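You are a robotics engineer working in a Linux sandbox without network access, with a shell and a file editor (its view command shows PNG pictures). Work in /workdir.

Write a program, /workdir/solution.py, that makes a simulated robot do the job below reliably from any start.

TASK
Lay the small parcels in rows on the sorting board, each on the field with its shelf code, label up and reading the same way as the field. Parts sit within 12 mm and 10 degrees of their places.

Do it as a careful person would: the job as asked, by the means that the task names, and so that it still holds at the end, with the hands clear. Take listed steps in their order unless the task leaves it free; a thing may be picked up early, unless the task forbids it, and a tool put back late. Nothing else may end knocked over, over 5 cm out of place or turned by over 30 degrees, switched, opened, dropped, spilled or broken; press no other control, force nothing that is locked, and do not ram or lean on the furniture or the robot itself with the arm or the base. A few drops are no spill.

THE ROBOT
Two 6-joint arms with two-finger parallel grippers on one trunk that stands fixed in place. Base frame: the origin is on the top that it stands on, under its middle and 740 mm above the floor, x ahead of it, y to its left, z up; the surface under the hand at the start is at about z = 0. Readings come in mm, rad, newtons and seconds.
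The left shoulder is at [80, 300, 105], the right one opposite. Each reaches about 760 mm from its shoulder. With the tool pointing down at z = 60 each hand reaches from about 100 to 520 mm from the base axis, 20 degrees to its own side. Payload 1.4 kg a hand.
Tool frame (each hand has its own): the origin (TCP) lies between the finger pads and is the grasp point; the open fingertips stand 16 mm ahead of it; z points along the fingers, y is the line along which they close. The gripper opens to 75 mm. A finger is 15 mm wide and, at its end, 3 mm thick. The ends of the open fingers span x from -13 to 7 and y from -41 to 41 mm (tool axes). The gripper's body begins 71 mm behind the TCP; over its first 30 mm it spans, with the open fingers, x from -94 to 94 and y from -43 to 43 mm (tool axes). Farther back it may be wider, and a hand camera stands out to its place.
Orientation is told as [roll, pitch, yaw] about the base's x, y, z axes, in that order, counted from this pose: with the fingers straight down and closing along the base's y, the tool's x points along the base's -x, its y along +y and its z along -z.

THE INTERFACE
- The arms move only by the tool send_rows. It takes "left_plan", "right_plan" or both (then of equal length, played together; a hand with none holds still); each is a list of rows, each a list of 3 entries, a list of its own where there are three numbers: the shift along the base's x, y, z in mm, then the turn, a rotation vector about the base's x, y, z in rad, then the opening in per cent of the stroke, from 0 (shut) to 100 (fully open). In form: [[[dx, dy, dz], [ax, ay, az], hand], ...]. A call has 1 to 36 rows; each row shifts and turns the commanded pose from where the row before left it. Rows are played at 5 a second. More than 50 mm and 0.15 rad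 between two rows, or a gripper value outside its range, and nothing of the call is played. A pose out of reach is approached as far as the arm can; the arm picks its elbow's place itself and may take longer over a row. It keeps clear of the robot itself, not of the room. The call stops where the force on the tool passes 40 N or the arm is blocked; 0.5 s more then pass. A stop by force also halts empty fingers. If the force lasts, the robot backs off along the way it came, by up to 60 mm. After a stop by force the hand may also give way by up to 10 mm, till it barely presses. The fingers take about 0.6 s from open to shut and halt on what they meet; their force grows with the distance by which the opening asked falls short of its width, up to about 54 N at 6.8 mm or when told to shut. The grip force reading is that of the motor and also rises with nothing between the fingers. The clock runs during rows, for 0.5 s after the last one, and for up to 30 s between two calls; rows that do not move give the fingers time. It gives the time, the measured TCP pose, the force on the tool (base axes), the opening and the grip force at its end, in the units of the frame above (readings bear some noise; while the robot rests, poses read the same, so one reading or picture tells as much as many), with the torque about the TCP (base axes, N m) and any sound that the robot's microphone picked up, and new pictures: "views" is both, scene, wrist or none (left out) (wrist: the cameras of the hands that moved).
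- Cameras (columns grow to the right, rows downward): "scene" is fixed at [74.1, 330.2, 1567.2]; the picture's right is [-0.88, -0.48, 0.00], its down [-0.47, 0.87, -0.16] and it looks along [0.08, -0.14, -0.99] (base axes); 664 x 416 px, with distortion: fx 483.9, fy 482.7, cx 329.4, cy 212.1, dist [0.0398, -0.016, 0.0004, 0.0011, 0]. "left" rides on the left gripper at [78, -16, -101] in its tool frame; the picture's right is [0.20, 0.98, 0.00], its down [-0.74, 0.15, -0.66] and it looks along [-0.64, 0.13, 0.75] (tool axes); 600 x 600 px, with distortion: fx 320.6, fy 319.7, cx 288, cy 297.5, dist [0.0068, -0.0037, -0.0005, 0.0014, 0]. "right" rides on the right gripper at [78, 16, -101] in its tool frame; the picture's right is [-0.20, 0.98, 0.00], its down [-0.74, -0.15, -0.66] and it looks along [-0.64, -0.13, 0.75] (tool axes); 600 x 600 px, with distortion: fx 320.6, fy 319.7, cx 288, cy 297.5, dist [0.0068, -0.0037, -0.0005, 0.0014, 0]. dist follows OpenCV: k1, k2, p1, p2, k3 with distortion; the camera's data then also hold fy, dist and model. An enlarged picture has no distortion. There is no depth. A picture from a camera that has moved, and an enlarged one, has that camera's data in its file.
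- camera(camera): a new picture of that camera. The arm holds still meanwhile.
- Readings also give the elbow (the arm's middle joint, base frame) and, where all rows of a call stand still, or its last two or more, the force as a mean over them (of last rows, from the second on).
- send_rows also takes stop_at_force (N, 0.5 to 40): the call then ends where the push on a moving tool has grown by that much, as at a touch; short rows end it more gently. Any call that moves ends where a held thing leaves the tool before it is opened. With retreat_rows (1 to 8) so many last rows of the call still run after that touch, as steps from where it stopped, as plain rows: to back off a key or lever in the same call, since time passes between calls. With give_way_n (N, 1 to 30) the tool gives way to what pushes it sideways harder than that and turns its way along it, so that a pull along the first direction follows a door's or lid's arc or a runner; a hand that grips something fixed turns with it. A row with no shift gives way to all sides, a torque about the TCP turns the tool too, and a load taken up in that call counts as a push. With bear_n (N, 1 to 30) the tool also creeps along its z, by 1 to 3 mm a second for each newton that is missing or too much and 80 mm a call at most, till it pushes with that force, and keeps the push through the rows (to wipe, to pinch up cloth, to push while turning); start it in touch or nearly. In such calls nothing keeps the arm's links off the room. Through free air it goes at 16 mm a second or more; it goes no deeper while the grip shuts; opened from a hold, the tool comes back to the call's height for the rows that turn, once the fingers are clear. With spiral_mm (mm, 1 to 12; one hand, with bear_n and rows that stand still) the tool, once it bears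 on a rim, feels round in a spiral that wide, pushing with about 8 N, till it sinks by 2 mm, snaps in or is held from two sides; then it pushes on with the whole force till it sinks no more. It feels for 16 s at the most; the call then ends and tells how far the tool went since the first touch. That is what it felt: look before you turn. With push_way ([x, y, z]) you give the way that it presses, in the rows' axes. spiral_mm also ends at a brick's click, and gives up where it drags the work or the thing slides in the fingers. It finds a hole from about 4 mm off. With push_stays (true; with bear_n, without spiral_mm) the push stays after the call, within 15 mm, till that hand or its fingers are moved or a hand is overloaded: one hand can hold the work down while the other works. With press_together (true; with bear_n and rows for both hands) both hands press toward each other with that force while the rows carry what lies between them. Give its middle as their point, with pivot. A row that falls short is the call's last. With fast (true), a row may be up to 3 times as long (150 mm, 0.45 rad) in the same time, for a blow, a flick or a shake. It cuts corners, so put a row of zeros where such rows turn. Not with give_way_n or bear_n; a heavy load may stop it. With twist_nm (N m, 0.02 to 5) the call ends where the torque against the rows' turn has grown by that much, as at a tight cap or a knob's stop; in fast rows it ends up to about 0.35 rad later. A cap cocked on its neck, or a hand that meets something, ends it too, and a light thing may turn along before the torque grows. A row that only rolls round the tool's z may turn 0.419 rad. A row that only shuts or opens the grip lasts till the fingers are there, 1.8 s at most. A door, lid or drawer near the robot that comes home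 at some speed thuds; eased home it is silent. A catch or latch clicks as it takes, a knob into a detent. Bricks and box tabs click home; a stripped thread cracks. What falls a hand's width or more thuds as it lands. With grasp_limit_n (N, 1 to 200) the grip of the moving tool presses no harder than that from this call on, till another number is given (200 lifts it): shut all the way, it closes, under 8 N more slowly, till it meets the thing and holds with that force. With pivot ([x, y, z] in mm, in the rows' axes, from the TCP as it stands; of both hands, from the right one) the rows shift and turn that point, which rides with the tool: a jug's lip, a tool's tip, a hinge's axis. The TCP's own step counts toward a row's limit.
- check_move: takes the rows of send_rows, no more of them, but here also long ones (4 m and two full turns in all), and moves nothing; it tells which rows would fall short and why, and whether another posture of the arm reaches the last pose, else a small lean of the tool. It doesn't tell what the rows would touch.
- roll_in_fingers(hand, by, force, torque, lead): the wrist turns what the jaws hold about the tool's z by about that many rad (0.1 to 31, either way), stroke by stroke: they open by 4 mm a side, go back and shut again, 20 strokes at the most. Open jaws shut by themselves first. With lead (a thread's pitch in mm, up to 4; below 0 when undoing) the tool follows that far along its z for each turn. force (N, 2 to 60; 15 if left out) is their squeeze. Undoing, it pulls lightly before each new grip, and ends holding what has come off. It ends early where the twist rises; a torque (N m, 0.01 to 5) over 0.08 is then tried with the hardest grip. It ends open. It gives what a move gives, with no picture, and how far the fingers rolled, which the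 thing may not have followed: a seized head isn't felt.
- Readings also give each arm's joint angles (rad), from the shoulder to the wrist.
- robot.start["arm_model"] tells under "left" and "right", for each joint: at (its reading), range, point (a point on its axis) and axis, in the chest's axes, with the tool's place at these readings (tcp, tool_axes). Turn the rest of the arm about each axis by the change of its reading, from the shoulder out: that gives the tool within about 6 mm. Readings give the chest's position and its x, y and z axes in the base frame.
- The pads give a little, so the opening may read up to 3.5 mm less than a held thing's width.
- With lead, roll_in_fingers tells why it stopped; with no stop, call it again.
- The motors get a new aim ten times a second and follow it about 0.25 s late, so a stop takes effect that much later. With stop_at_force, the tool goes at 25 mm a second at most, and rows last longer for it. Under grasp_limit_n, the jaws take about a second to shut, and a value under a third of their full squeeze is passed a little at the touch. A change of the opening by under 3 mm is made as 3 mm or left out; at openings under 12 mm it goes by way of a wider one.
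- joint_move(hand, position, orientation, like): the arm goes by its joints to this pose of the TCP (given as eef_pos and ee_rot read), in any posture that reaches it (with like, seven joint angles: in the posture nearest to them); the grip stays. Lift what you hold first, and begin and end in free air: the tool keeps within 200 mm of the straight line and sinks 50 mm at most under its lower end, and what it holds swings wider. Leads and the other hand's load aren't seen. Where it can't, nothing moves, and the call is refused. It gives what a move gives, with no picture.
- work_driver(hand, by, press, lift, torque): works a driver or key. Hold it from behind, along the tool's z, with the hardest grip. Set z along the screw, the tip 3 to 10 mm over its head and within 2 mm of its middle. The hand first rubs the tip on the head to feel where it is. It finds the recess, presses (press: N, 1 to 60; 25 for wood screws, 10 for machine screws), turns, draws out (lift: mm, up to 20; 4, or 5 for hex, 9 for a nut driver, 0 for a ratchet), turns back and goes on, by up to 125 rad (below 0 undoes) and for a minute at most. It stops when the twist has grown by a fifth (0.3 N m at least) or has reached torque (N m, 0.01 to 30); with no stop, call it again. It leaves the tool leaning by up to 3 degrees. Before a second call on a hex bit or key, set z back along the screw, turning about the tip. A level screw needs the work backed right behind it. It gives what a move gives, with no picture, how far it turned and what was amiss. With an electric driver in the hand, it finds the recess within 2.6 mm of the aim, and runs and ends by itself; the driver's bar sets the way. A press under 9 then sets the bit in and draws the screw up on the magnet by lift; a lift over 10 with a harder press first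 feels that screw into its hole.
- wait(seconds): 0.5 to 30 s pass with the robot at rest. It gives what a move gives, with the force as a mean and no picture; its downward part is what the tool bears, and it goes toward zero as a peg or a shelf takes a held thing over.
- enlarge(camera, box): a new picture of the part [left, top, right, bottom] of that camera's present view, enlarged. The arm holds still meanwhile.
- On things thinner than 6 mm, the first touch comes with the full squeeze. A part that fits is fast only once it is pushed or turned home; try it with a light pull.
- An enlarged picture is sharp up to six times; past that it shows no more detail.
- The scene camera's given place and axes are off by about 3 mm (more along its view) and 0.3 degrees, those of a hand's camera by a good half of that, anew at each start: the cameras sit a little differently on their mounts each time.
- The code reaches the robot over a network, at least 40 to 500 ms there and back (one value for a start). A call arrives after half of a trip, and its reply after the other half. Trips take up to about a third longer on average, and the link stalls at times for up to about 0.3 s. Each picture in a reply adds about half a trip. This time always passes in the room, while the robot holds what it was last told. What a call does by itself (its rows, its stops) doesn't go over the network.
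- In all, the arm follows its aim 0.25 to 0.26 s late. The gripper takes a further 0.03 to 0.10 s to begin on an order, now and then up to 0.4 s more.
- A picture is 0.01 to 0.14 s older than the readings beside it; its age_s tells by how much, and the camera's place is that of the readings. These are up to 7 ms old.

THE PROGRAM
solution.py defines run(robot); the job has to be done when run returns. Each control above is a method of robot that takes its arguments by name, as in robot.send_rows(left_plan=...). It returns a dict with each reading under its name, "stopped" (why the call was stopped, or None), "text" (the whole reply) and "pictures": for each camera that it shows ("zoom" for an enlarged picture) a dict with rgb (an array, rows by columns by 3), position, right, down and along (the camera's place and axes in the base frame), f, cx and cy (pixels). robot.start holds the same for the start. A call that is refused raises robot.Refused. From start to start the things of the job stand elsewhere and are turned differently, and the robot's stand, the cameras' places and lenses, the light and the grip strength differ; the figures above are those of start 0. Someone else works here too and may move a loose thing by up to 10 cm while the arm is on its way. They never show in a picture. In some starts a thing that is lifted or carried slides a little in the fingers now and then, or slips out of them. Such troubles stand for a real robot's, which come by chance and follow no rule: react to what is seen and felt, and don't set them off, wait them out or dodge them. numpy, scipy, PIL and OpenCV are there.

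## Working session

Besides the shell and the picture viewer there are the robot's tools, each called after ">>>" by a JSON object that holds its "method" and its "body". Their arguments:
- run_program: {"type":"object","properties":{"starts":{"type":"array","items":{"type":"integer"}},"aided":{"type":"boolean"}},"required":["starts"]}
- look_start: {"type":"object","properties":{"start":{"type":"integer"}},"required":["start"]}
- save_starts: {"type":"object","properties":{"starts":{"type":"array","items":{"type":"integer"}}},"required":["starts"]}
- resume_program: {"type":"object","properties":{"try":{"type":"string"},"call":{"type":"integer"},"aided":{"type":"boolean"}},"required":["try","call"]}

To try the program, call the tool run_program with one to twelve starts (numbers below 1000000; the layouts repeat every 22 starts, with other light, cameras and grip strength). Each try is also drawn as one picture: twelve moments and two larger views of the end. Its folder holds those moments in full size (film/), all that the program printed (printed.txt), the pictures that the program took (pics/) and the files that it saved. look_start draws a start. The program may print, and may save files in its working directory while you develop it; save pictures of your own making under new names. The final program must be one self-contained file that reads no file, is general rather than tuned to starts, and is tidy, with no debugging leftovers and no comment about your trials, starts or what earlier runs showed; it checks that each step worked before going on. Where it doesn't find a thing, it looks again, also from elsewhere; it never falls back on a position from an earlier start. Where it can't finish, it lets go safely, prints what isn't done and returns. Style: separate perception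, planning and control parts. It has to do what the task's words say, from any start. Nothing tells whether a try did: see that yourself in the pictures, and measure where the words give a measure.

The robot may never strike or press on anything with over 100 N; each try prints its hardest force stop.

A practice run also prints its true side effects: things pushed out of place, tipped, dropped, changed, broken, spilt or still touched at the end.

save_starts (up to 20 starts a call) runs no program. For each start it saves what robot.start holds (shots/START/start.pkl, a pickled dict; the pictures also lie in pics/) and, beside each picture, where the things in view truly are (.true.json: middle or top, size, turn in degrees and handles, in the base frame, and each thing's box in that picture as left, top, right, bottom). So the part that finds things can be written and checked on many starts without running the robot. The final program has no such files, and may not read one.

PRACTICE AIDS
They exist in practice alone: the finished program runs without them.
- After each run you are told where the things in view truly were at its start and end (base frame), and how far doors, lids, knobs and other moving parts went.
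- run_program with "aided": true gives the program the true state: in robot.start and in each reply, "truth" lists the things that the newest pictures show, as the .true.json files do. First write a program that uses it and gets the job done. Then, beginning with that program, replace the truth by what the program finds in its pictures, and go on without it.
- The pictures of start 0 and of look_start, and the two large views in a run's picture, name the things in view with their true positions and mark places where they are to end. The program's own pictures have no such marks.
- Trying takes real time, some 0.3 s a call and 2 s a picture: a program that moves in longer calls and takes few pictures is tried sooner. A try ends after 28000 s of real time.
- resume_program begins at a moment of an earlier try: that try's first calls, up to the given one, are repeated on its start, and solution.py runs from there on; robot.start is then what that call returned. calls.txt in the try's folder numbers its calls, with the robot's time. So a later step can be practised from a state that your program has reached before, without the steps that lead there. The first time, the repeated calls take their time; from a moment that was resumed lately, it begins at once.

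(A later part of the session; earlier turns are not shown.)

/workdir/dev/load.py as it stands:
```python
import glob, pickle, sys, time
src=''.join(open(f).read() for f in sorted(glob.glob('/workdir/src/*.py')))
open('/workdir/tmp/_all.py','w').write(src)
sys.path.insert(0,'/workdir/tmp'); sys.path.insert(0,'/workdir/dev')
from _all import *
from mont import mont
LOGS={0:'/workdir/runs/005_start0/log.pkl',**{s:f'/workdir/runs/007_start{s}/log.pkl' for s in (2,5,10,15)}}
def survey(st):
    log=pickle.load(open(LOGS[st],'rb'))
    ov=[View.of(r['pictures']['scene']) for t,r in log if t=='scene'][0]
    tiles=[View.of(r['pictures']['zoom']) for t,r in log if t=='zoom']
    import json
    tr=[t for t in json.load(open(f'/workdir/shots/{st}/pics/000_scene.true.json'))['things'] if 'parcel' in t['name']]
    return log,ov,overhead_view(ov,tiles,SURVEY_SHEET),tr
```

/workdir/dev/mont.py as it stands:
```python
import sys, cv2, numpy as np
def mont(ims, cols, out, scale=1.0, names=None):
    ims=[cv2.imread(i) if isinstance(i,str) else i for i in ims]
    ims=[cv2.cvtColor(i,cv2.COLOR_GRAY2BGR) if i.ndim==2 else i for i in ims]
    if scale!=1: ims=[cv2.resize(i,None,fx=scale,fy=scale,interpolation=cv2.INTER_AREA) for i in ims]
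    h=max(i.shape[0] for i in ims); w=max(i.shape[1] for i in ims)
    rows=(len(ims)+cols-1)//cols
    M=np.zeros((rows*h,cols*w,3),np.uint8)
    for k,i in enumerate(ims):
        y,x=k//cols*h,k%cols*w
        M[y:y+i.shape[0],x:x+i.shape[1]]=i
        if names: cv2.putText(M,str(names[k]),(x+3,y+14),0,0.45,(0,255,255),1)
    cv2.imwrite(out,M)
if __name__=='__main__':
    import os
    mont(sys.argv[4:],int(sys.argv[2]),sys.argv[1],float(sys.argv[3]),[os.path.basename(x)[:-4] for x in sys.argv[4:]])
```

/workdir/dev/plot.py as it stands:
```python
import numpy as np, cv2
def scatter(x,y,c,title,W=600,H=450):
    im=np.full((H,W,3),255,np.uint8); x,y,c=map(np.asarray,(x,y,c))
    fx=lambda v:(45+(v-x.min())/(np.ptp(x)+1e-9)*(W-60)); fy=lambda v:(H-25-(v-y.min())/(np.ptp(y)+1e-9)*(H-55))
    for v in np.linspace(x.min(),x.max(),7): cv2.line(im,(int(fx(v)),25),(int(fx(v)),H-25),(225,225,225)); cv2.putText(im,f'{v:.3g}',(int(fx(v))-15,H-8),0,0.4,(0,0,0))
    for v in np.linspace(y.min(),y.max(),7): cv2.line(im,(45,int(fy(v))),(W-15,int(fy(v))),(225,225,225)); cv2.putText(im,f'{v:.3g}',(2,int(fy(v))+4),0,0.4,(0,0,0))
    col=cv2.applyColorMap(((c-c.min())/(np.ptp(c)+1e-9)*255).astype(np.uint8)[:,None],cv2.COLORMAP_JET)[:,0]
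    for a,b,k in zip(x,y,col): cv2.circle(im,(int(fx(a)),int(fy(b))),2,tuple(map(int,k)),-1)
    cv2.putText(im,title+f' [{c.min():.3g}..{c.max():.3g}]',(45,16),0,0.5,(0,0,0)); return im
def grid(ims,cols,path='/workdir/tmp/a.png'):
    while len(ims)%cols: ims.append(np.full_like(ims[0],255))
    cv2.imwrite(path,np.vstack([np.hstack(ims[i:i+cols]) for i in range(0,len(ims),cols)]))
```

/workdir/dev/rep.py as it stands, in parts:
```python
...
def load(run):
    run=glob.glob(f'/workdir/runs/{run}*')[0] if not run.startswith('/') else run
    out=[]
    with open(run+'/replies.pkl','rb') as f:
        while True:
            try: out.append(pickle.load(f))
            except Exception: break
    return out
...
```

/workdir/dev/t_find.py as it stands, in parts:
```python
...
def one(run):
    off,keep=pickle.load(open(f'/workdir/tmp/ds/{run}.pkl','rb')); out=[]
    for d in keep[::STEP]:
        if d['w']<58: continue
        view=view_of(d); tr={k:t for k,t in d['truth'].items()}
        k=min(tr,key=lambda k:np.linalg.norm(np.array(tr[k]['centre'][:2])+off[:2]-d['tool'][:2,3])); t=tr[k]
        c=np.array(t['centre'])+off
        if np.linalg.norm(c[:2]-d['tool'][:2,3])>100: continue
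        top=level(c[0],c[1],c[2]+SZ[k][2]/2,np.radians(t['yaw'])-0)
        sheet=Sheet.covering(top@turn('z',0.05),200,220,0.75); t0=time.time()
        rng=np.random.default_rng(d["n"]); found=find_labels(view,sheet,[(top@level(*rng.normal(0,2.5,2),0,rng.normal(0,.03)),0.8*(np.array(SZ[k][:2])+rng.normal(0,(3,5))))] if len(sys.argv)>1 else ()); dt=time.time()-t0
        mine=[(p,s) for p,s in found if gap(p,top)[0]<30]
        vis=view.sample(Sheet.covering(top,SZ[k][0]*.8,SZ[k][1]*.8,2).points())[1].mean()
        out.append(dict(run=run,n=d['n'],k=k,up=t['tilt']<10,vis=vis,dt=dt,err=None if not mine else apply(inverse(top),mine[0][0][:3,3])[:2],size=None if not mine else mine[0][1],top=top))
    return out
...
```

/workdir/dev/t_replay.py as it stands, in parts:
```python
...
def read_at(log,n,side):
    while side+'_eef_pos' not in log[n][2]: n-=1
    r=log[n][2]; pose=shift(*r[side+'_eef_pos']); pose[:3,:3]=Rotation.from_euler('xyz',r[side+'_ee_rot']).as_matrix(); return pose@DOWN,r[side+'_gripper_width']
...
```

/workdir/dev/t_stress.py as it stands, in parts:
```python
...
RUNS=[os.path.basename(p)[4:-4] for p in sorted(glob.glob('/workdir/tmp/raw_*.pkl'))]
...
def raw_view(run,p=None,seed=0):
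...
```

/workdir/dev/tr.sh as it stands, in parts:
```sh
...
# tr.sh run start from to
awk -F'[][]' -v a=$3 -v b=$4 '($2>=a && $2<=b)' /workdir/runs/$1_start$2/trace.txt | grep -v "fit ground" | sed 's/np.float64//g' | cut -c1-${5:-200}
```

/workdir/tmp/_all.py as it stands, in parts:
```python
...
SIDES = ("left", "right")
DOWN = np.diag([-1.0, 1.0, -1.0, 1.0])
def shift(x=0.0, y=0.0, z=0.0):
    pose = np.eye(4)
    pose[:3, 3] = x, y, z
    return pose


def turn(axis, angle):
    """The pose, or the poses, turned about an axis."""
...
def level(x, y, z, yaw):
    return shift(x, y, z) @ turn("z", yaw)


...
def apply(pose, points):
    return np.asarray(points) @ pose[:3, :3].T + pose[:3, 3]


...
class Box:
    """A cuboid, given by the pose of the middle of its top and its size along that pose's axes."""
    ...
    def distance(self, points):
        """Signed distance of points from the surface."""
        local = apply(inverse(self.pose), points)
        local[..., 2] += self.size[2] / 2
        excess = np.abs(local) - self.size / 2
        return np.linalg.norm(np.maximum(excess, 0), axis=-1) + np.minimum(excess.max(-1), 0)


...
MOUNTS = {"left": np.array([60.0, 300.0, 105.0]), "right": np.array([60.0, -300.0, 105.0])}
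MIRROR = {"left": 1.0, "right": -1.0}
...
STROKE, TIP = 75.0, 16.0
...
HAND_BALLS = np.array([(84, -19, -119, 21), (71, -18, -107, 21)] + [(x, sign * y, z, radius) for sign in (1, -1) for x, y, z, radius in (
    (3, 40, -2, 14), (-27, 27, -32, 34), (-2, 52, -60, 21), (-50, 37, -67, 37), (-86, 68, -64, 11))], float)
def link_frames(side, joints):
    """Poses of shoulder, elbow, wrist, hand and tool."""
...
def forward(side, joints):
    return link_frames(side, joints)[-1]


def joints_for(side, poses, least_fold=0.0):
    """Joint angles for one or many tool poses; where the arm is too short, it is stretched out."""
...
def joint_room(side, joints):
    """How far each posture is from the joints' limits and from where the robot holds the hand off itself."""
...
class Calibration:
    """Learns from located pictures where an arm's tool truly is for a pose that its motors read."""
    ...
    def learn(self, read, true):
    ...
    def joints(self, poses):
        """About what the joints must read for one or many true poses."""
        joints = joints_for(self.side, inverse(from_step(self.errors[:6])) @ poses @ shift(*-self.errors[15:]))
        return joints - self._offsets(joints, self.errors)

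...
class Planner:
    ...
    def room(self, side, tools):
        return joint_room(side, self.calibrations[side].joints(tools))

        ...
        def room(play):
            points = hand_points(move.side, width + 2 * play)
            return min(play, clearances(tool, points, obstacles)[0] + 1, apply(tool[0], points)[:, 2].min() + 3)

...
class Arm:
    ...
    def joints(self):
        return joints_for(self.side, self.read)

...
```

```bash
cd /workdir; grep "MOVE\|INSPECT\|SETBACK\|SWEEP\|survey" runs/011_start17/trace.txt | sed 's/np.float64//g' | cut -c1-170 | tail -8; tail -16 runs/011_start17/trace.txt | cut -c1-170; cat dev/t_guard5.py | head -60; cat dev/exp3.py | head -60; python3 - <<'EOF'
import sys; sys.path.insert(0,'/workdir/dev')
from t_stress import *
v,tr=raw_view('011_17'); cv2.imwrite('/workdir/tmp/a.png',v.rgb[:850,700:2300,::-1])
EOF
```

```text
[156] MOVE 11-4 place right rest from (145.1,-428.5,42.0 y-152.2 t0.0) to (310.0,-35.0,47.0 y-135.0 t0.0) grasp (0.0,0.0,-13.0 y90.0 t10.0) cost 10.9 real 451
[170] MOVE 11-4 place right place from (310.2,-34.8,55.1 y-135.3 t0.0) to (372.0,-131.1,55.1 y90.4 t0.0) grasp (0.0,0.0,-13.0 y0.0 t0.0) cost 4.2 real 487
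[184] MOVE 11-5 place left rest from (363.6,359.8,42.0 y-110.0 t0.0) to (275.0,-35.0,47.0 y180.0 t0.0) grasp (0.0,0.0,-13.0 y0.0 t0.0) cost 9.8 real 523
[201] MOVE 11-5 place right place from (274.6,-36.0,33.1 y180.0 t0.0) to (371.5,-60.0,33.1 y90.4 t0.0) grasp (0.0,0.0,-3.1 y0.0 t0.0) cost 5.0 real 565
[217] MOVE 11-6 place right place from (258.9,-469.1,42.0 y77.7 t0.0) to (371.0,11.2,47.0 y90.4 t0.0) grasp (0.0,0.0,-13.0 y-90.0 t10.0) cost 4.4 real 609
[231] MOVE 8-6 place right place from (400.9,-532.9,42.0 y101.0 t0.0) to (230.8,10.3,47.0 y90.4 t0.0) grasp (0.0,0.0,-13.0 y0.0 t0.0) cost 4.2 real 643
[245] MOVE 8-5 place left place from (390.5,228.3,42.0 y9.0 t0.0) to (231.3,-60.8,47.0 y90.4 t0.0) grasp (0.0,0.0,-13.0 y0.0 t0.0) cost 4.8 real 679
[274] survey 12
[262]   examine 8-5 -> ('(231.0,-61.0,50.7 y90.3 t0.0)', [48.1, 115.2, 45.7], [(39, '8-5'), (34, '8-6')]) true 8-5 [235.0, -64.0, 28.0] y90.0 t0
[263]    rows l 35 t=656.4 F [-0.3, 1.9, 1.7] w 74.5 0.0  
[274] survey 12
[274]     8-3 (141.1,332.1,42.0 y-171.9 t0.0) [45.1 88.5 42. ] guess   true 8-3 [152.0, 321.0, 27.0] y-172.0 t0
[274]     8-4 (230.7,-132.3,40.5 y90.6 t0.0) [ 54.1 103.   35.5]    true 8-4 [235.0, -135.0, 23.0] y90.0 t0
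[274]     11-1 (373.7,-345.2,36.7 y90.0 t0.0) [47.8 99.9 31.7]    true 11-1 [376.0, -348.0, 22.0] y90.0 t0
[274]     11-2 (373.7,-274.8,49.6 y90.0 t0.0) [ 54.1 109.4  44.6]    true 11-2 [377.0, -278.0, 28.0] y90.0 t0
[274]     11-3 (371.3,-202.2,43.8 y90.4 t0.0) [ 46.  104.3  38.8]    true 11-3 [375.0, -205.0, 24.0] y90.0 t0
[274]     8-2 (232.1,-274.7,45.6 y91.2 t0.0) [ 50.1 106.8  40.6]    true 8-2 [236.0, -277.0, 26.0] y91.0 t0
[274]     8-1 (232.1,-347.2,54.7 y90.4 t0.0) [ 52.1 112.5  49.7]    true 8-1 [235.0, -349.0, 30.0] y90.0 t0
[274]     11-4 (372.5,-132.6,53.0 y90.1 t0.0) [50.1 84.6 48. ]    true 11-4 [376.0, -136.0, 29.0] y90.0 t0
[274]     11-5 (371.2,-60.3,34.1 y89.9 t0.0) [52.1 97.3 29.1]    true 11-5 [376.0, -64.0, 21.0] y89.0 t0
[274]     11-6 (371.6,10.5,47.9 y90.3 t0.0) [46.9 95.5 42.9]    true 11-6 [376.0, 7.0, 27.0] y90.0 t0
[274]     8-6 (229.8,10.6,45.2 y89.9 t0.0) [52.1 92.4 40.2]    true 8-6 [235.0, 8.0, 25.0] y90.0 t0
[274]     8-5 (230.0,-61.4,50.7 y90.3 t0.0) [ 48.1 115.2  45.7]    true 8-5 [235.0, -64.0, 28.0] y90.0 t0
[274] END real 748 cpu 47
import sys,pickle,re,glob; sys.path.insert(0,'/workdir/dev')
from load import *
from plot import *
from rep import load as lo
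from scipy.optimize import least_squares
import os
bound,free=pickle.load(open('/workdir/tmp/guard.pkl','rb'))
if not os.path.exists('/workdir/tmp/guard_real.pkl'):
    rb,rf=[],[]
    for run in sorted(glob.glob('/workdir/runs/009_*')):
        for i,(n,k,r) in enumerate(lo(run)):
            if n!='send_rows': continue
            for side in SIDES:
                if side+'_plan' not in k: continue
                pose=shift(*r[side+'_eef_pos']); pose[:3,:3]=Rotation.from_euler('xyz',r[side+'_ee_rot']).as_matrix(); pose=pose@DOWN
                if any('out of reach' in key for key in r): rb.append((side,pose))
                elif np.hypot(*(pose[:2,3]-MOUNTS[side][:2]))<250 and r[side+'_gripper_width']>60: rf.append((side,pose))
    pickle.dump((rb,rf),open('/workdir/tmp/guard_real.pkl','wb'))
rb,rf=pickle.load(open('/workdir/tmp/guard_real.pkl','rb'))
bound=[b for b in bound if min(t.distance(apply(b[1],hand_points(b[0],70))).min() for t in TRUNK)>25]
def prep(items):
    P=[];Q=[];H=[]
    for it in items:
        side,p=it[:2]; q=joints_for(side,p); fr=link_frames(side,q); M=np.diag([1,MIRROR[side],1,1.])
        P.append(shift(*-MOUNTS[side]*(1,1,0))@p@M); Q.append(inverse(fr[0])@p@M); H.append((MIRROR[side],q[0]*MIRROR[side],q[5]*MIRROR[side],p[2,3],np.degrees(tilt_of(p@DOWN)),q[2]))
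    return [np.array(a) for a in (P,Q,H)]
B=prep(bound+rb); Fr=prep(free+rf)
def box(pts,c,h):
    e=np.abs(pts-c)-h; return np.linalg.norm(np.maximum(e,0),axis=-1)+np.minimum(e.max(-1),0)
sym=np.array([[0,37,10,5],[-30,42,-14,5],[0,50,-50,12],[-35,55,-55,10],[-80,60,-75,15],[-60,20,-120,30]],float); asym=np.array([[80,-16,-100,22],[70,-16,-120,20]],float)
v0=np.r_[20,93,46,20, 0,41,41,sym.ravel(),asym.ravel()]
def spheres(v):
    s=v[7:7+sym.size].reshape(-1,4); return np.vstack([s,s*(1,-1,1,1),v[7+sym.size:].reshape(-1,4)])
def parts(v,D):
    s=spheres(v); P,Q=[s[:,:3]@T[:,:3,:3].transpose(0,2,1)+T[:,None,:3,3] for T in D[:2]]
    plate=box(P,0,np.abs(v[0:3]))-20-s[:,3]
    arm=box(Q,np.array([0,0,130]),np.array([0,0,130+v[3]]))-41-s[:,3]
    return np.stack([plate,arm],1)
def res(v): return np.r_[parts(v,B).min((1,2)),np.minimum(parts(v,Fr).min((1,2)),0),0.08*(v-v0)]
r=least_squares(res,v0,loss='soft_l1',f_scale=4); print(r.x[:7].round(1)); print(spheres(r.x).round())
D=parts(r.x,B); d=D.min((1,2)); print(np.percentile(d,[0,1,5,25,50,75,95,99,100]).round(1)); print(d[-len(rb):].round()); print(np.bincount(D.min(1).argmin(1)))
print(np.sort(parts(r.x,Fr).min((1,2)))[:20].round())
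H=B[2];k=D.min(1).argmin(1)
grid([scatter(H[:,1],d,k,'swing, part'),scatter(H[:,2],d,k,'roll'),scatter(H[:,3],d,k,'z'),scatter(H[:,4],d,k,'tilt'),scatter(H[:,5],d,k,'elbow')],3)

import pickle, time
def run(robot):
    link = Link(robot); rng = np.random.default_rng(5)
    arms = {s: Arm(link, s) for s in SIDES}
    link.send({s: a.swing_rows(PARK * (MIRROR[s], 1, 1, 1, 1, 1)) for s, a in arms.items()})
    out = []; t0 = time.time(); shown = 0
    for side in SIDES:
        arm = arms[side]; m = MIRROR[side]
        link.send({side: arm.swing_rows(np.array([0, 0.1, 1.65, 1.4, 0, 0]))})
        t1 = time.time()
        while time.time() - t1 < (330 if side == "left" else 230):
            mode = rng.random()
            swing = rng.uniform(-1.9, 2.2) * m
            rel = rng.uniform(-2.0, 2.0)
            pitch = np.radians(rng.choice([0, 0, 10, 20, 30, 40, -10, -20])); lean = rng.choice([0, 0, 0, 0.12, -0.12, 0.24, -0.24])
            z = rng.uniform(15, 150)
            def pose(r):
                p = MOUNTS[side][:2] + r * np.array([np.cos(swing), np.sin(swing)])
                return level(*p, z, swing + rel) @ turn("x", lean) @ turn("y", -pitch) @ DOWN
            radii = np.arange(270, 90, -6.0)
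            poses = [pose(r) for r in radii]
            q = joints_for(side, np.array(poses))
            ok = joint_room(q) > 0.0
            n = np.argmin(ok) if not ok.all() else len(ok)
            if n < 5: continue
            poses = poses[:n]
            q0 = arm.joints; q1 = joints_for(side, shift(z=40) @ poses[0])
            lead = [forward(side, q0 + (q1 - q0) * f) for f in (0.25, 0.5, 0.75, 1)]
            allp = [arm.read] + lead + poses
            rows = [[difference(a, b)[:3].tolist(), difference(a, b)[3:].tolist(), 93.0] for a, b in zip(allp, allp[1:])]
            try: r = robot.check_move(**{side + "_plan": rows})
            except robot.Refused as e: print("refused", e); continue
            if shown < 6: print(r["text"][:900]); print("--"); shown += 1
            out.append((side, np.array(allp[1:]), r["text"]))
        link.send({side: arm.swing_rows(PARK * (m, 1, 1, 1, 1, 1))})
    print(len(out), time.time() - t0)
    pickle.dump(out, open("probe.pkl", "wb"))
PARK = np.array([2.0, -0.1, 1.65, 1.4, 0.0, 0.0])
```

View /workdir/tmp/a.png

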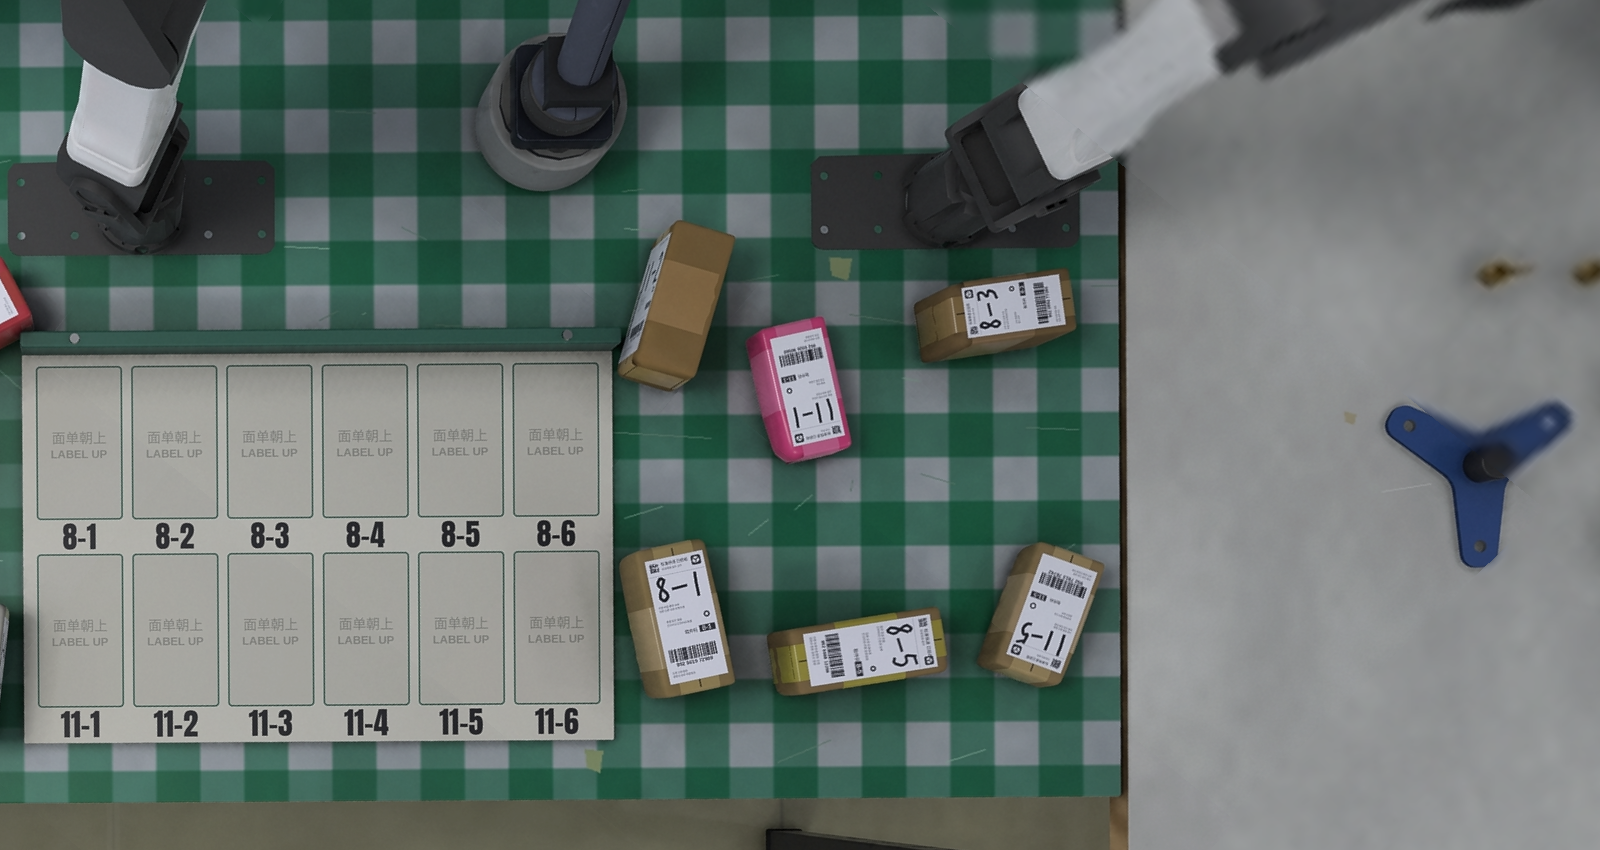

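```bash
cd /workdir; cat > dev/t_x.py <<'EOF'
import sys; sys.path.insert(0,'/workdir/dev')
from load import *
np.set_printoptions(precision=2,suppress=True,linewidth=200)
def study(x,y,yaw,h=54,w=46):
    box=level(x,y,h,np.radians(yaw))
    P=list(itertools.product((90,-90),(-40,-30,-20,-10,0,10,20,30,40,50,60),(-32,-15,0,15,32),(15,29),(-.5,-.35,-.24,-.12,0,.12,.24,.35,.5),(-.5,-.25,0,.25,.5),(-9,0,9)))
    T=np.array([box@shift(x=off)@shift(z=20*abs(lean)-12)@turn('y',lean)@shift(z=12)@turn('z',np.radians(hd))@shift(x=al,z=TIP-d)@turn('z',skew)@turn('y',-np.radians(p))@DOWN for hd,p,al,d,lean,skew,off in P])
    P=np.array(P)
    for side in SIDES:
        q=joints_for(side,T); room=np.minimum(joint_room(side,q)-0.05,joint_room(side,joints_for(side,shift(z=20)@T)))
        for name,m in (('now',(P[:,5]==0)&(P[:,6]==0)&(np.abs(P[:,4])<.4)&(P[:,1]<=40)&(P[:,1]>=-20)),('pitch',(P[:,5]==0)&(P[:,6]==0)&(np.abs(P[:,4])<.4)),('lean',(P[:,5]==0)&(P[:,6]==0)&(P[:,1]<=40)&(P[:,1]>=-20)),('off',(P[:,5]==0)&(np.abs(P[:,4])<.4)&(P[:,1]<=40)&(P[:,1]>=-20)),('skew',(P[:,6]==0)&(np.abs(P[:,4])<.4)&(P[:,1]<=40)&(P[:,1]>=-20)),('all',P[:,0]!=0)):
            i=np.where(m)[0][room[m].argmax()]; print(side,name,'room %.3f'%room[i],P[i],q[i])
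study(152,321,-172)
EOF
python3 dev/t_x.py
```

```text
left now room -0.043 [-90.   -20.    32.    15.    -0.24   0.     0.  ] [ 0.95 -0.11  2.35  1.32 -0.07  0.78]
left pitch room -0.040 [-90.   -30.    32.    15.    -0.35   0.     0.  ] [ 0.99  0.08  2.28  1.39 -0.1   0.78]
left lean room -0.037 [-90.   20.   32.   15.   -0.5   0.    0. ] [ 0.27 -0.16  2.31  1.44  0.41  1.44]
left off room 0.007 [-90.   -20.    32.    15.    -0.24   0.    -9.  ] [ 0.92 -0.09  2.32  1.32 -0.09  0.82]
left skew room 0.026 [-90.   -20.    32.    15.    -0.35  -0.5    0.  ] [0.72 0.13 2.22 1.4  0.01 0.55]
left all room 0.096 [-90.   10.   32.   15.   -0.5  -0.5  -9. ] [ 0.4  -0.1   2.26  1.34  0.25  0.82]
right now room 0.401 [-90.    40.   -32.    29.     0.35   0.     0.  ] [ 1.46  0.81  1.15  0.41 -0.1   0.41]
right pitch room 0.906 [-90.    60.   -32.    29.     0.35   0.     0.  ] [ 1.42  0.65  1.65 -0.24  0.09  0.45]
right lean room 0.488 [-90.   40.  -32.   29.    0.5   0.    0. ] [ 1.51  0.79  1.23  0.31 -0.23  0.49]
right off room 0.419 [-90.    40.   -32.    29.     0.35   0.     9.  ] [ 1.48  0.8   1.17  0.41 -0.11  0.4 ]
right skew room 0.462 [-90.    40.   -32.    29.     0.35  -0.25   0.  ] [ 1.5   0.8   1.21  0.33 -0.28  0.21]
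right all room 0.997 [-90.    60.   -32.    29.     0.5   -0.25   0.  ] [ 1.51  0.67  1.74 -0.49 -0.25  0.42]
```

```bash
cd /workdir; cat > dev/t_x.py <<'EOF'
import sys; sys.path.insert(0,'/workdir/dev')
from t_replay import *
from t_stress import RUNS
np.set_printoptions(precision=1,suppress=True,linewidth=200)
def info(side,pose):
    other=[s for s in SIDES if s!=side][0]
    q=joints_for(side,pose); fr=link_frames(side,q); balls=apply(pose,HAND_BALLS[:,:3]*(1,MIRROR[side],1))
    foot=Box(level(*MOUNTS[other][:2],52,0),np.array([28.,166.,200.])).distance(balls)-20-HAND_BALLS[:,3]
    pole=np.hypot(*balls[:,:2].T)-HAND_BALLS[:,3]
    pts=[f[:3,3] for f in fr[:4]]
    seg=[np.hypot(*np.linspace(a,b,30)[:,:2].T).min() for a,b in zip(pts,pts[1:])]
    return f"tcp {pose[:3,3]} foot {foot.min():.0f} hand-pole {pole.min():.0f} links-pole {np.array(seg)} wrist {pts[2]}"
out=[]
for run in RUNS:
    log=lo('/workdir/runs/'+run.replace('_','_start'))
    for n,(name,kw,r) in enumerate(log):
        if name!='send_rows': continue
        for side in SIDES:
            if side+'_plan' not in kw: continue
            pose=read_at(log,n,side)[0]; why=[v for k,v in r.items() if 'out of reach' in k and side in k]
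            if why and 'joint' not in why[0]: print(run,n,side,info(side,pose),why[0][:90])
            elif pose[1,3]*MIRROR[side]<-60 and pose[0,3]<230 or np.hypot(*pose[:2,3])<150 and pose[2,3]<45: out.append(f'   ok {run} {n} {side} '+info(side,pose))
print('\n'.join(out[:60]))
EOF
python3 dev/t_x.py
```

```text
008_0 187 left tcp [ 123.1 -146.6   40.5] foot -0 hand-pole 71 links-pole [131.7  68.2 153.4] wrist [  71.9 -135.5  278.5] row 1 (row 1: the arm would meet the robot's body; short by 4.0 mm and 0.0 rad)
009_11 325 right tcp [ 179.2 -420.    88.6] foot 546 hand-pole 352 links-pole [186.2 186.2 433.6] wrist [ 107.5 -420.1  319.4] row 4 (row 4: the arm would meet the robot's body; short by 14.0 mm and 0.0 rad)
009_11 373 right tcp [ 180.4 -417.9   88.4] foot 545 hand-pole 351 links-pole [187.8 187.8 434.5] wrist [ 109.4 -420.6  319.4] row 4 (row 4: the arm would meet the robot's body; short by 15.0 mm and 0.0 rad)
009_11 403 right tcp [ 178.9 -420.1   87.3] foot 546 hand-pole 352 links-pole [186.4 186.4 433.9] wrist [ 107.2 -420.5  318.1] row 4 (row 4: the arm would meet the robot's body; short by 12.0 mm and 0.0 rad)
009_11 433 right tcp [ 179.1 -420.3   89.1] foot 546 hand-pole 352 links-pole [186.6 186.6 434.3] wrist [ 107.1 -420.8  319.7] row 4 (row 4: the arm would meet the robot's body; short by 15.0 mm and 0.0 rad)
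009_11 463 right tcp [ 178.9 -419.6   87.8] foot 546 hand-pole 352 links-pole [187.5 187.5 435. ] wrist [ 107.7 -421.5  318.7] row 4 (row 4: the arm would meet the robot's body; short by 14.0 mm and 0.0 rad)
009_2 99 right tcp [  76.6 -478.6  108.1] foot 548 hand-pole 352 links-pole [189.9 189.9 408.8] wrist [ 127.6 -388.3  321.1] row 3 (row 3: the arm would meet the robot's body; short by 20.0 mm and 0.0 rad)
009_2 123 right tcp [ 239.6 -348.1   59.1] foot 498 hand-pole 328 links-pole [275.3 275.3 403. ] wrist [ 209.6 -344.2  301.6] row 4 (row 4: the arm would meet the robot's body; short by 5.0 mm and 0.0 rad)
009_2 336 right tcp [  79.2 -479.8  107.1] foot 549 hand-pole 354 links-pole [191.  191.  408.8] wrist [ 128.6 -388.   319.9] row 3 (row 3: the arm would meet the robot's body; short by 19.0 mm and 0.0 rad)
009_2 360 right tcp [ 251.  -344.1   78.3] foot 497 hand-pole 321 links-pole [272.7 272.7 384.3] wrist [ 186.4 -336.1  313.7] row 1 (row 1: the arm would meet the robot's body; short by 6.0 mm and 0.0 rad)
009_2 382 right tcp [  78.9 -479.1  107.3] foot 548 hand-pole 353 links-pole [190.6 190.6 408.1] wrist [ 128.3 -387.4  320.1] row 3 (row 3: the arm would meet the robot's body; short by 19.0 mm and 0.0 rad)
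009_2 424 right tcp [  79.4 -479.   106.8] foot 548 hand-pole 353 links-pole [192.7 192.7 409.5] wrist [ 130.2 -388.3  319.5] row 3 (row 3: the arm would meet the robot's body; short by 19.0 mm and 0.0 rad)
009_2 442 right tcp [  77.2 -479.   107.8] foot 548 hand-pole 353 links-pole [189.8 189.8 408.7] wrist [ 127.6 -388.2  320.8] row 3 (row 3: the arm would meet the robot's body; short by 21.0 mm and 0.0 rad)
011_13 99 right tcp [114.1 166.6  68.4] foot 0 hand-pole 91 links-pole [126.3 111.  219.1] wrist [142.  166.8 311. ] row 2 (row 2: the arm would meet the robot's body; short by 4.0 mm and 0.0 rad)
   ok 008_0 125 left tcp [ 114.8 -116.5  127.8] foot 76 hand-pole 69 links-pole [139.7  65.5 140.2] wrist [  67.5 -122.9  366.9]
   ok 008_0 126 left tcp [ 113.1 -117.8   81.9] foot 39 hand-pole 69 links-pole [142.9  64.  139.9] wrist [  65.6 -123.6  321. ]
   ok 008_0 127 left tcp [ 112.9 -117.7   48.6] foot 22 hand-pole 68 links-pole [143.6  63.7 136.8] wrist [  65.1 -120.3  287.7]
   ok 008_0 128 left tcp [ 112.9 -116.3   42.9] foot 20 hand-pole 67 links-pole [140.7  63.2 138.7] wrist [  64.3 -122.9  281.7]
   ok 008_0 129 left tcp [ 113.  -116.5   42.6] foot 20 hand-pole 68 links-pole [140.   63.3 139.5] wrist [  64.4 -123.7  281.3]
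   ok 008_0 159 left tcp [ 127.2 -144.2  127.5] foot 67 hand-pole 70 links-pole [136.9  70.8 148. ] wrist [  75.4 -127.4  365. ]
   ok 008_0 160 left tcp [ 126.8 -148.6   80.8] foot 24 hand-pole 74 links-pole [133.9  70.4 155.1] wrist [  75.1 -135.7  318.6]
   ok 008_0 161 left tcp [ 126.5 -147.6   39.5] foot -1 hand-pole 74 links-pole [129.4  70.5 158.3] wrist [  75.3 -139.3  277.6]
   ok 008_0 162 left tcp [ 126.7 -146.8   36.8] foot -1 hand-pole 74 links-pole [129.5  70.7 158.2] wrist [  75.7 -138.9  275. ]
   ok 008_0 184 left tcp [ 123.9 -144.5  127.5] foot 66 hand-pole 69 links-pole [136.1  68.4 146.4] wrist [  72.  -127.5  365. ]
   ok 008_0 185 left tcp [ 124.4 -148.    76.3] foot 20 hand-pole 73 links-pole [131.6  69.  156.1] wrist [  73.2 -137.9  314.3]
   ok 008_0 186 left tcp [ 122.9 -146.4   41.1] foot -0 hand-pole 71 links-pole [131.7  68.1 153.4] wrist [  71.7 -135.6  279.1]
   ok 008_0 188 left tcp [ 123.2 -146.    38.4] foot -1 hand-pole 71 links-pole [131.3  68.4 154. ] wrist [  72.3 -135.9  276.5]
   ok 008_0 198 left tcp [ 126.8 -145.4  115.1] foot 54 hand-pole 127 links-pole [146.1 110.1 186.5] wrist [ 134.  -129.7  360.4]
   ok 008_0 199 left tcp [ 127.2 -146.    79.3] foot 31 hand-pole 128 links-pole [146.  109.8 190.4] wrist [ 134.5 -134.7  324.8]
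   ok 008_0 200 left tcp [ 126.9 -146.4   39.5] foot 24 hand-pole 128 links-pole [144.8 109.  190.3] wrist [ 133.4 -135.7  285.1]
   ok 008_0 201 left tcp [ 126.9 -146.4   38.8] foot 24 hand-pole 128 links-pole [144.7 109.  190.3] wrist [ 133.4 -135.7  284.4]
   ok 008_0 202 left tcp [ 127.5 -145.1  121.2] foot 60 hand-pole 126 links-pole [146.4 109.5 184.1] wrist [ 132.7 -127.7  366.4]
   ok 008_0 203 left tcp [ 128.2 -146.9  127.8] foot 66 hand-pole 73 links-pole [132.   70.9 152.3] wrist [  75.8 -132.1  365.2]
   ok 008_0 204 left tcp [ 125.6 -147.    87.8] foot 31 hand-pole 72 links-pole [134.9  70.5 153.9] wrist [  75.1 -134.3  326. ]
   ok 008_0 205 left tcp [ 125.5 -148.4   44.4] foot 1 hand-pole 74 links-pole [131.4  70.3 156.4] wrist [  75.  -137.2  282.6]
   ok 008_0 206 left tcp [ 126.3 -148.    41.9] foot 0 hand-pole 74 links-pole [130.8  70.6 157.1] wrist [  75.5 -137.8  280.1]
   ok 008_0 218 left tcp [ 126.3 -146.7  109.6] foot 49 hand-pole 73 links-pole [129.6  70.2 156.7] wrist [  74.9 -137.7  347.6]
   ok 008_0 219 left tcp [ 125.7 -149.8   72.5] foot 16 hand-pole 75 links-pole [129.6  68.8 158. ] wrist [  72.9 -140.2  310. ]
   ok 008_0 220 left tcp [ 126.2 -148.9   35.5] foot -3 hand-pole 74 links-pole [131.1  68.  153.2] wrist [  71.6 -135.4  272.3]
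   ok 008_0 221 left tcp [ 126.7 -149.    35.4] foot -3 hand-pole 74 links-pole [131.1  68.3 153.5] wrist [  72.1 -135.5  272.2]
   ok 008_0 222 left tcp [ 127.6 -148.   122.2] foot 60 hand-pole 72 links-pole [137.9  68.3 145.9] wrist [  71.8 -127.   358.1]
   ok 008_0 223 left tcp [ 126.2 -145.5  132.8] foot 68 hand-pole 127 links-pole [141.8 108.9 185.2] wrist [ 132.3 -129.7  378.1]
   ok 008_0 224 left tcp [ 129.9 -146.8   74.5] foot 31 hand-pole 131 links-pole [144.6 110.4 193. ] wrist [ 135.7 -137.1  320.1]
   ok 008_0 225 left tcp [ 129.7 -149.3   32.8] foot 21 hand-pole 132 links-pole [142.5 109.5 193.6] wrist [ 134.7 -139.1  278.5]
   ok 008_0 226 left tcp [ 129.6 -148.    29.7] foot 19 hand-pole 131 links-pole [141.5 109.5 194.7] wrist [ 134.8 -140.5  275.4]
   ok 009_1 226 right tcp [229.5 118.5 108.4] foot 142 hand-pole 173 links-pole [196.  192.5 284.8] wrist [268.   96.5 348.3]
   ok 009_1 228 right tcp [226.6 120.5  72. ] foot 129 hand-pole 180 links-pole [194.6 192.9 296.4] wrist [275.5 109.3 310.4]
   ok 009_1 229 right tcp [225.5 121.   37.4] foot 110 hand-pole 177 links-pole [194.7 192.1 291.7] wrist [271.8 105.7 276.1]
   ok 009_1 230 right tcp [227.  121.   37.2] foot 111 hand-pole 178 links-pole [195.4 193.  293.3] wrist [273.6 105.4 275.8]
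   ok 009_1 231 right tcp [227.6 122.8  36.7] foot 110 hand-pole 179 links-pole [195.2 192.7 292.8] wrist [273.1 105.6 275.4]
   ok 009_1 232 right tcp [227.5 121.7 115. ] foot 142 hand-pole 173 links-pole [196.9 193.5 285. ] wrist [268.9  94.3 353.4]
   ok 009_11 72 right tcp [196.4 139.9 118.9] foot 97 hand-pole 149 links-pole [158.8 143.5 226.6] wrist [187.8 126.8 362.8]
   ok 009_11 73 right tcp [147.3 168.9 122.3] foot 65 hand-pole 144 links-pole [131.9 100.8 186.9] wrist [121.5 142.  363.9]
   ok 009_11 132 right tcp [198.1 221.  119.4] foot 74 hand-pole 190 links-pole [156.9 142.2 229.6] wrist [187.3 132.8 347. ]
   ok 009_11 134 right tcp [198.5 218.   81.5] foot 57 hand-pole 193 links-pole [154.1 143.  240.1] wrist [192.  144.3 314.4]
   ok 009_11 136 right tcp [199.5 219.2  43.4] foot 48 hand-pole 195 links-pole [154.4 143.4 241.8] wrist [193.1 145.5 276.3]
   ok 009_11 138 right tcp [199.1 218.1  39.1] foot 47 hand-pole 194 links-pole [154.6 143.6 241.8] wrist [193.4 145.1 272.2]
   ok 009_11 519 right tcp [147.1 167.9 125.3] foot 68 hand-pole 142 links-pole [134.8 101.2 184. ] wrist [121.6 138.1 366.6]
   ok 009_12 68 left tcp [102.3 -20.7  40.7] foot 121 hand-pole 46 links-pole [236.4 119.7 124.7] wrist [124.5 -11.  285. ]
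   ok 009_12 70 left tcp [103.  -19.9  40.3] foot 121 hand-pole 46 links-pole [236.5 120.4 125.4] wrist [125.3 -10.7 284.6]
   ok 009_12 289 right tcp [229.7 134.5 115.2] foot 116 hand-pole 144 links-pole [160.5 139.8 218.9] wrist [180.5 123.8 354.1]
   ok 009_12 291 right tcp [229.9 136.8  76.1] foot 83 hand-pole 144 links-pole [160.8 138.6 219.7] wrist [179.3 126.9 314.6]
   ok 009_12 292 right tcp [229.9 136.   42.2] foot 59 hand-pole 143 links-pole [162.6 137.9 214.4] wrist [176.7 121.5 279.8]
   ok 009_15 398 left tcp [ 228.8 -154.   123.1] foot 127 hand-pole 174 links-pole [167.9 157.  240.9] wrist [ 209.1 -119.6  365.6]
   ok 009_15 400 left tcp [ 228.6 -153.8   89.3] foot 97 hand-pole 180 links-pole [164.7 156.7 251.7] wrist [ 213.5 -133.3  333.7]
   ok 009_15 401 left tcp [ 226.6 -155.8   46.8] foot 60 hand-pole 180 links-pole [164.5 155.3 251.4] wrist [ 211.6 -135.8  291.3]
   ok 009_15 402 left tcp [ 226.7 -155.8   43.9] foot 58 hand-pole 180 links-pole [164.6 155.3 251.3] wrist [ 211.6 -135.6  288.4]
   ok 009_15 403 left tcp [ 226.7 -154.7  125.9] foot 128 hand-pole 173 links-pole [167.5 155.5 237.6] wrist [ 206.  -118.5  368.1]
   ok 009_15 405 left tcp [ 226.8 -155.   135.1] foot 136 hand-pole 173 links-pole [167.4 155.5 235.8] wrist [ 205.2 -116.1  376.8]
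   ok 009_22 65 left tcp [ 112.5 -121.9  124.4] foot 69 hand-pole 75 links-pole [132.7  64.3 145.8] wrist [  66.  -130.   363.7]
   ok 009_22 67 left tcp [ 112.1 -119.7   80.4] foot 36 hand-pole 72 links-pole [138.6  63.8 144.1] wrist [  65.4 -128.4  319.6]
   ok 009_22 69 left tcp [ 111.5 -118.7   49.4] foot 21 hand-pole 69 links-pole [142.7  63.  137.4] wrist [  64.3 -121.4  288.6]
   ok 009_22 70 left tcp [ 111.4 -117.5   43.7] foot 19 hand-pole 69 links-pole [140.1  63.3 139.7] wrist [  64.5 -123.9  282.9]
   ok 009_22 72 left tcp [ 111.8 -118.4   42.3] foot 18 hand-pole 71 links-pole [138.   63.5 142. ] wrist [  64.9 -126.3  281.5]
```

```bash
cd /workdir; cat dev/t_plan2.py; cat > dev/mk_cals.py <<'EOF'
"""Calibrations as learnt in the runs, in the true base frame."""
import sys; sys.path.insert(0,'/workdir/dev')
from t_replay import *
from t_stress import RUNS
np.set_printoptions(precision=1,suppress=True,linewidth=200)
out={}
for run in RUNS:
    off,keep=pickle.load(open(f'/workdir/tmp/ds/{run}.pkl','rb')); log=lo('/workdir/runs/'+run.replace('_','_start'))
    if len(keep)<10: continue
    cal={s:Calibration(s) for s in SIDES}
    for d in keep: cal[d['side']].learn(read_at(log,d['n'],d['side'])[0],d['tool'])
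    out[run]=(off,{s:c.errors for s,c in cal.items()})
    msg=[]
    for s in SIDES:
        t=shift(*off)@level(152,321*MIRROR[s],50,np.pi/2)@DOWN
        msg.append(forward(s,cal[s].joints(t))[:3,3]-t[:3,3]+off)
    print(run,off,'read - true near the foot',*msg,'base',cal['left'].errors[:3],cal['right'].errors[:3])
pickle.dump(out,open('/workdir/tmp/cals.pkl','wb'))
EOF
python3 dev/mk_cals.py
```

```text
import sys; sys.path.insert(0,'/workdir/dev')
from load import *
import json,types
CODES=[f'{a}-{b}' for a in (8,11) for b in range(1,7)]
def things(st):
    import glob
    out=[t for t in json.load(open(f'/workdir/shots/{st}/pics/000_scene.true.json'))['things'] if 'parcel' in t['name']]
    return out
SIZES=[(52,108,50),(50,104,42),(46,88,54),(54,100,36),(48,110,46),(52,92,40),(48,98,33),(54,106,45),(46,102,38),(50,86,48),(52,96,31),(47,94,43)]
LEFT={0,2,4,6,7,10}
def make(st,flip=0):
    tr=things(st); ps=[]
    for t in tr:
        k=int(np.argmin([np.abs(np.array(s)-t['size']).sum() for s in SIZES])); t['k']=k
    yl=min(t['centre'][1] for t in tr if t['k'] in LEFT); yr=max(t['centre'][1] for t in tr if t['k'] not in LEFT)
    yc=(yl+yr)/2
    fields={c:level(240+140*(k//6),yc-177.5+71*(k%6),5,np.pi/2) for k,c in enumerate(CODES)}
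    mid=level(319,yc,5,np.pi/2)
    b=Board(Box(mid,np.array([440,290,5.])),Box(mid@shift(y=150,z=17),np.array([440,14,22.])),fields)
    sc=Scene(b); sc.ground=types.SimpleNamespace(table=Box(level(200,yc,0,0),np.array([600,1200,40.])))
    for t in tr:
        w,l,h=SIZES[t['k']]
        if t['tilt']: p=Parcel(Box(level(*t['centre'][:2],w,np.radians(np.random.RandomState(st+t['k']).uniform(-25,25)+90+180*flip)),np.array([h,l,w],float)),faced=True)
        else: p=Parcel(Box(level(*t['centre'][:2],h,np.radians(t['yaw'])),np.array([w,l,h],float)),label=1,code=CODES[t['k']])
        p.k=t['k']; sc.parcels.append(p)
    return sc,yc
if __name__=='__main__':
  for st in map(int,sys.argv[1:]):
    sc,yc=make(st,st%2); pl=Planner(sc,{s:Calibration(s) for s in SIDES}); arm=None; cur=None; out=[]; t0=time.time()
    for n in range(40):
        pend=[p for p in sc.parcels if not sc.is_placed(p)]
        c=pl.next_move([p for p in pend if p is cur and (p.label is None or all(q.label is not None for q in pend))],arm) or pl.next_move(pend,arm) or pl.clearing_move(pend,arm)
        if c is None: break
        p,aim,m=c
        cur,arm=p,m.side
        if aim=='clear': p.failures+=1; cur=None
        out.append(f"{CODES[p.k]}{m.side[0].upper()}{m.purpose[0]}{np.degrees(tilt_of(m.grasp@DOWN)):.0f}/{m.cost:.0f}")
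        if m.purpose=='tip':
            p.box=landed(Box(m.goal,p.box.size),sc.board); p.label=1; p.code=CODES[p.k]
        else: p.box.pose=m.goal
    print(st,'yc',yc,len(sc.parcels),'moves',len(out),'left',[(CODES[p.k],p.box.pose[:2,3].round(),round(np.degrees(yaw_of(p.box.pose)))) for p in sc.parcels if not sc.is_placed(p)],'t %.0f'%(time.time()-t0),' '.join(out),flush=True)
009_1 [-0.   3.2 -0. ] read - true near the foot [-3.3 -6.7 -4.5] [-3.4  3.   3.1] base [-8.1  9.4  0.7] [11.7  5.5 -2.6]
009_10 [-11.3  -1.7  -0. ] read - true near the foot [ 2.  -3.3  1.7] [ 3.4 -3.5  0.7] base [-10.1  -0.2  -2.2] [-2.5 -1.2 -0.8]
009_11 [-8.7 -8.2 -0. ] read - true near the foot [ 7.5 -9.1  0.6] [ 6.6  3.4 -2.7] base [-20.3 -11.   -0. ] [-16.8 -10.7   0.9]
009_12 [ 2.7  7.  -0. ] read - true near the foot [-0.6  2.7  4.8] [1.8 4.6 2. ] base [12.   7.4 -2.9] [11.4  2.8 -0.4]
009_15 [ 0.6 -2.5 -0. ] read - true near the foot [-0.1  3.1  2.9] [ 6.2 -4.7  1.2] base [ 9.6 -1.8 -1.9] [-4.5 -5.1 -1.7]
009_2 [-0.2  1.6 -0. ] read - true near the foot [-1.8  1.3 -0.3] [-0.4 -2.1 -0. ] base [-1.   3.7 -0.7] [-5.1  2.  -2.1]
009_22 [-1.5 -2.1 -0. ] read - true near the foot [-6.1  6.1 -3. ] [ 2.2 10.  -0. ] base [3.7 1.9 0.3] [14.9 -5.5 -2.7]
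009_5 [-3.4  3.  -0. ] read - true near the foot [4.1 4.7 2.8] [1.6 3.6 1.3] base [ 1.8 -1.  -0.5] [-4.4 -2.  -0.4]
011_13 [-0.9  2.  -0. ] read - true near the foot [ 2.2 -5.4  6. ] [-1.7  8.2  9.7] base [ 0.9 -0.2 -3. ] [26.   2.  -6.5]
011_14 [ 0.2  5.6 -0. ] read - true near the foot [-4.9 11.   3.7] [ 2.9  1.5 -0.1] base [12.2  5.9 -7.6] [ 3.2  5.2 -1.1]
011_16 [ 2.2 13.2 -0. ] read - true near the foot [-2.2  5.2 -1.2] [-0.9  2.2 -2. ] base [10.3 16.7  1.7] [ 4.2 14.6  3.6]
011_17 [-5.8  3.4 -0. ] read - true near the foot [ 3.7  6.9 -0.7] [-1.4  1.8  1.1] base [-2.   0.7  0.5] [-2.8 -0.5 -1.5]
011_18 [ 1.1  3.3 -0. ] read - true near the foot [-4.7 11.4  6. ] [0.8 5.2 1.8] base [24.3  2.6 -2.9] [12.1  1.1 -1.5]
011_19 [ 1.4  2.  -0. ] read - true near the foot [-3.5  1.3  2.9] [-0.2  3.2  0.5] base [ 4.7  3.6 -5. ] [ 5.4  1.3 -2.9]
011_4 [-10.2  -4.1  -0. ] read - true near the foot [ 1.  -6.5 -0.3] [-1.8 -2.8 -3.1] base [-20.4  -2.1  -0.8] [-11.6  -0.1  -0.2]
011_6 [ 6.5  4.2 -0. ] read - true near the foot [-7.6 18.9  2.2] [-7.   5.1  1.8] base [28.   9.3 -1.3] [17.4  4.1 -4.7]
011_7 [-0.9  2.6 -0. ] read - true near the foot [-1.7  9.   0.3] [-2.4  0.7  2.7] base [ 5.9  0.5 -4.9] [ 1.4  2.4 -7. ]
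011_9 [ 4.9 -0.5 -0. ] read - true near the foot [-3.   2.1  0.2] [-5.3  1.9 -0. ] base [ 6.4  3.6 -3.5] [18.5  3.3 -1.4]
```

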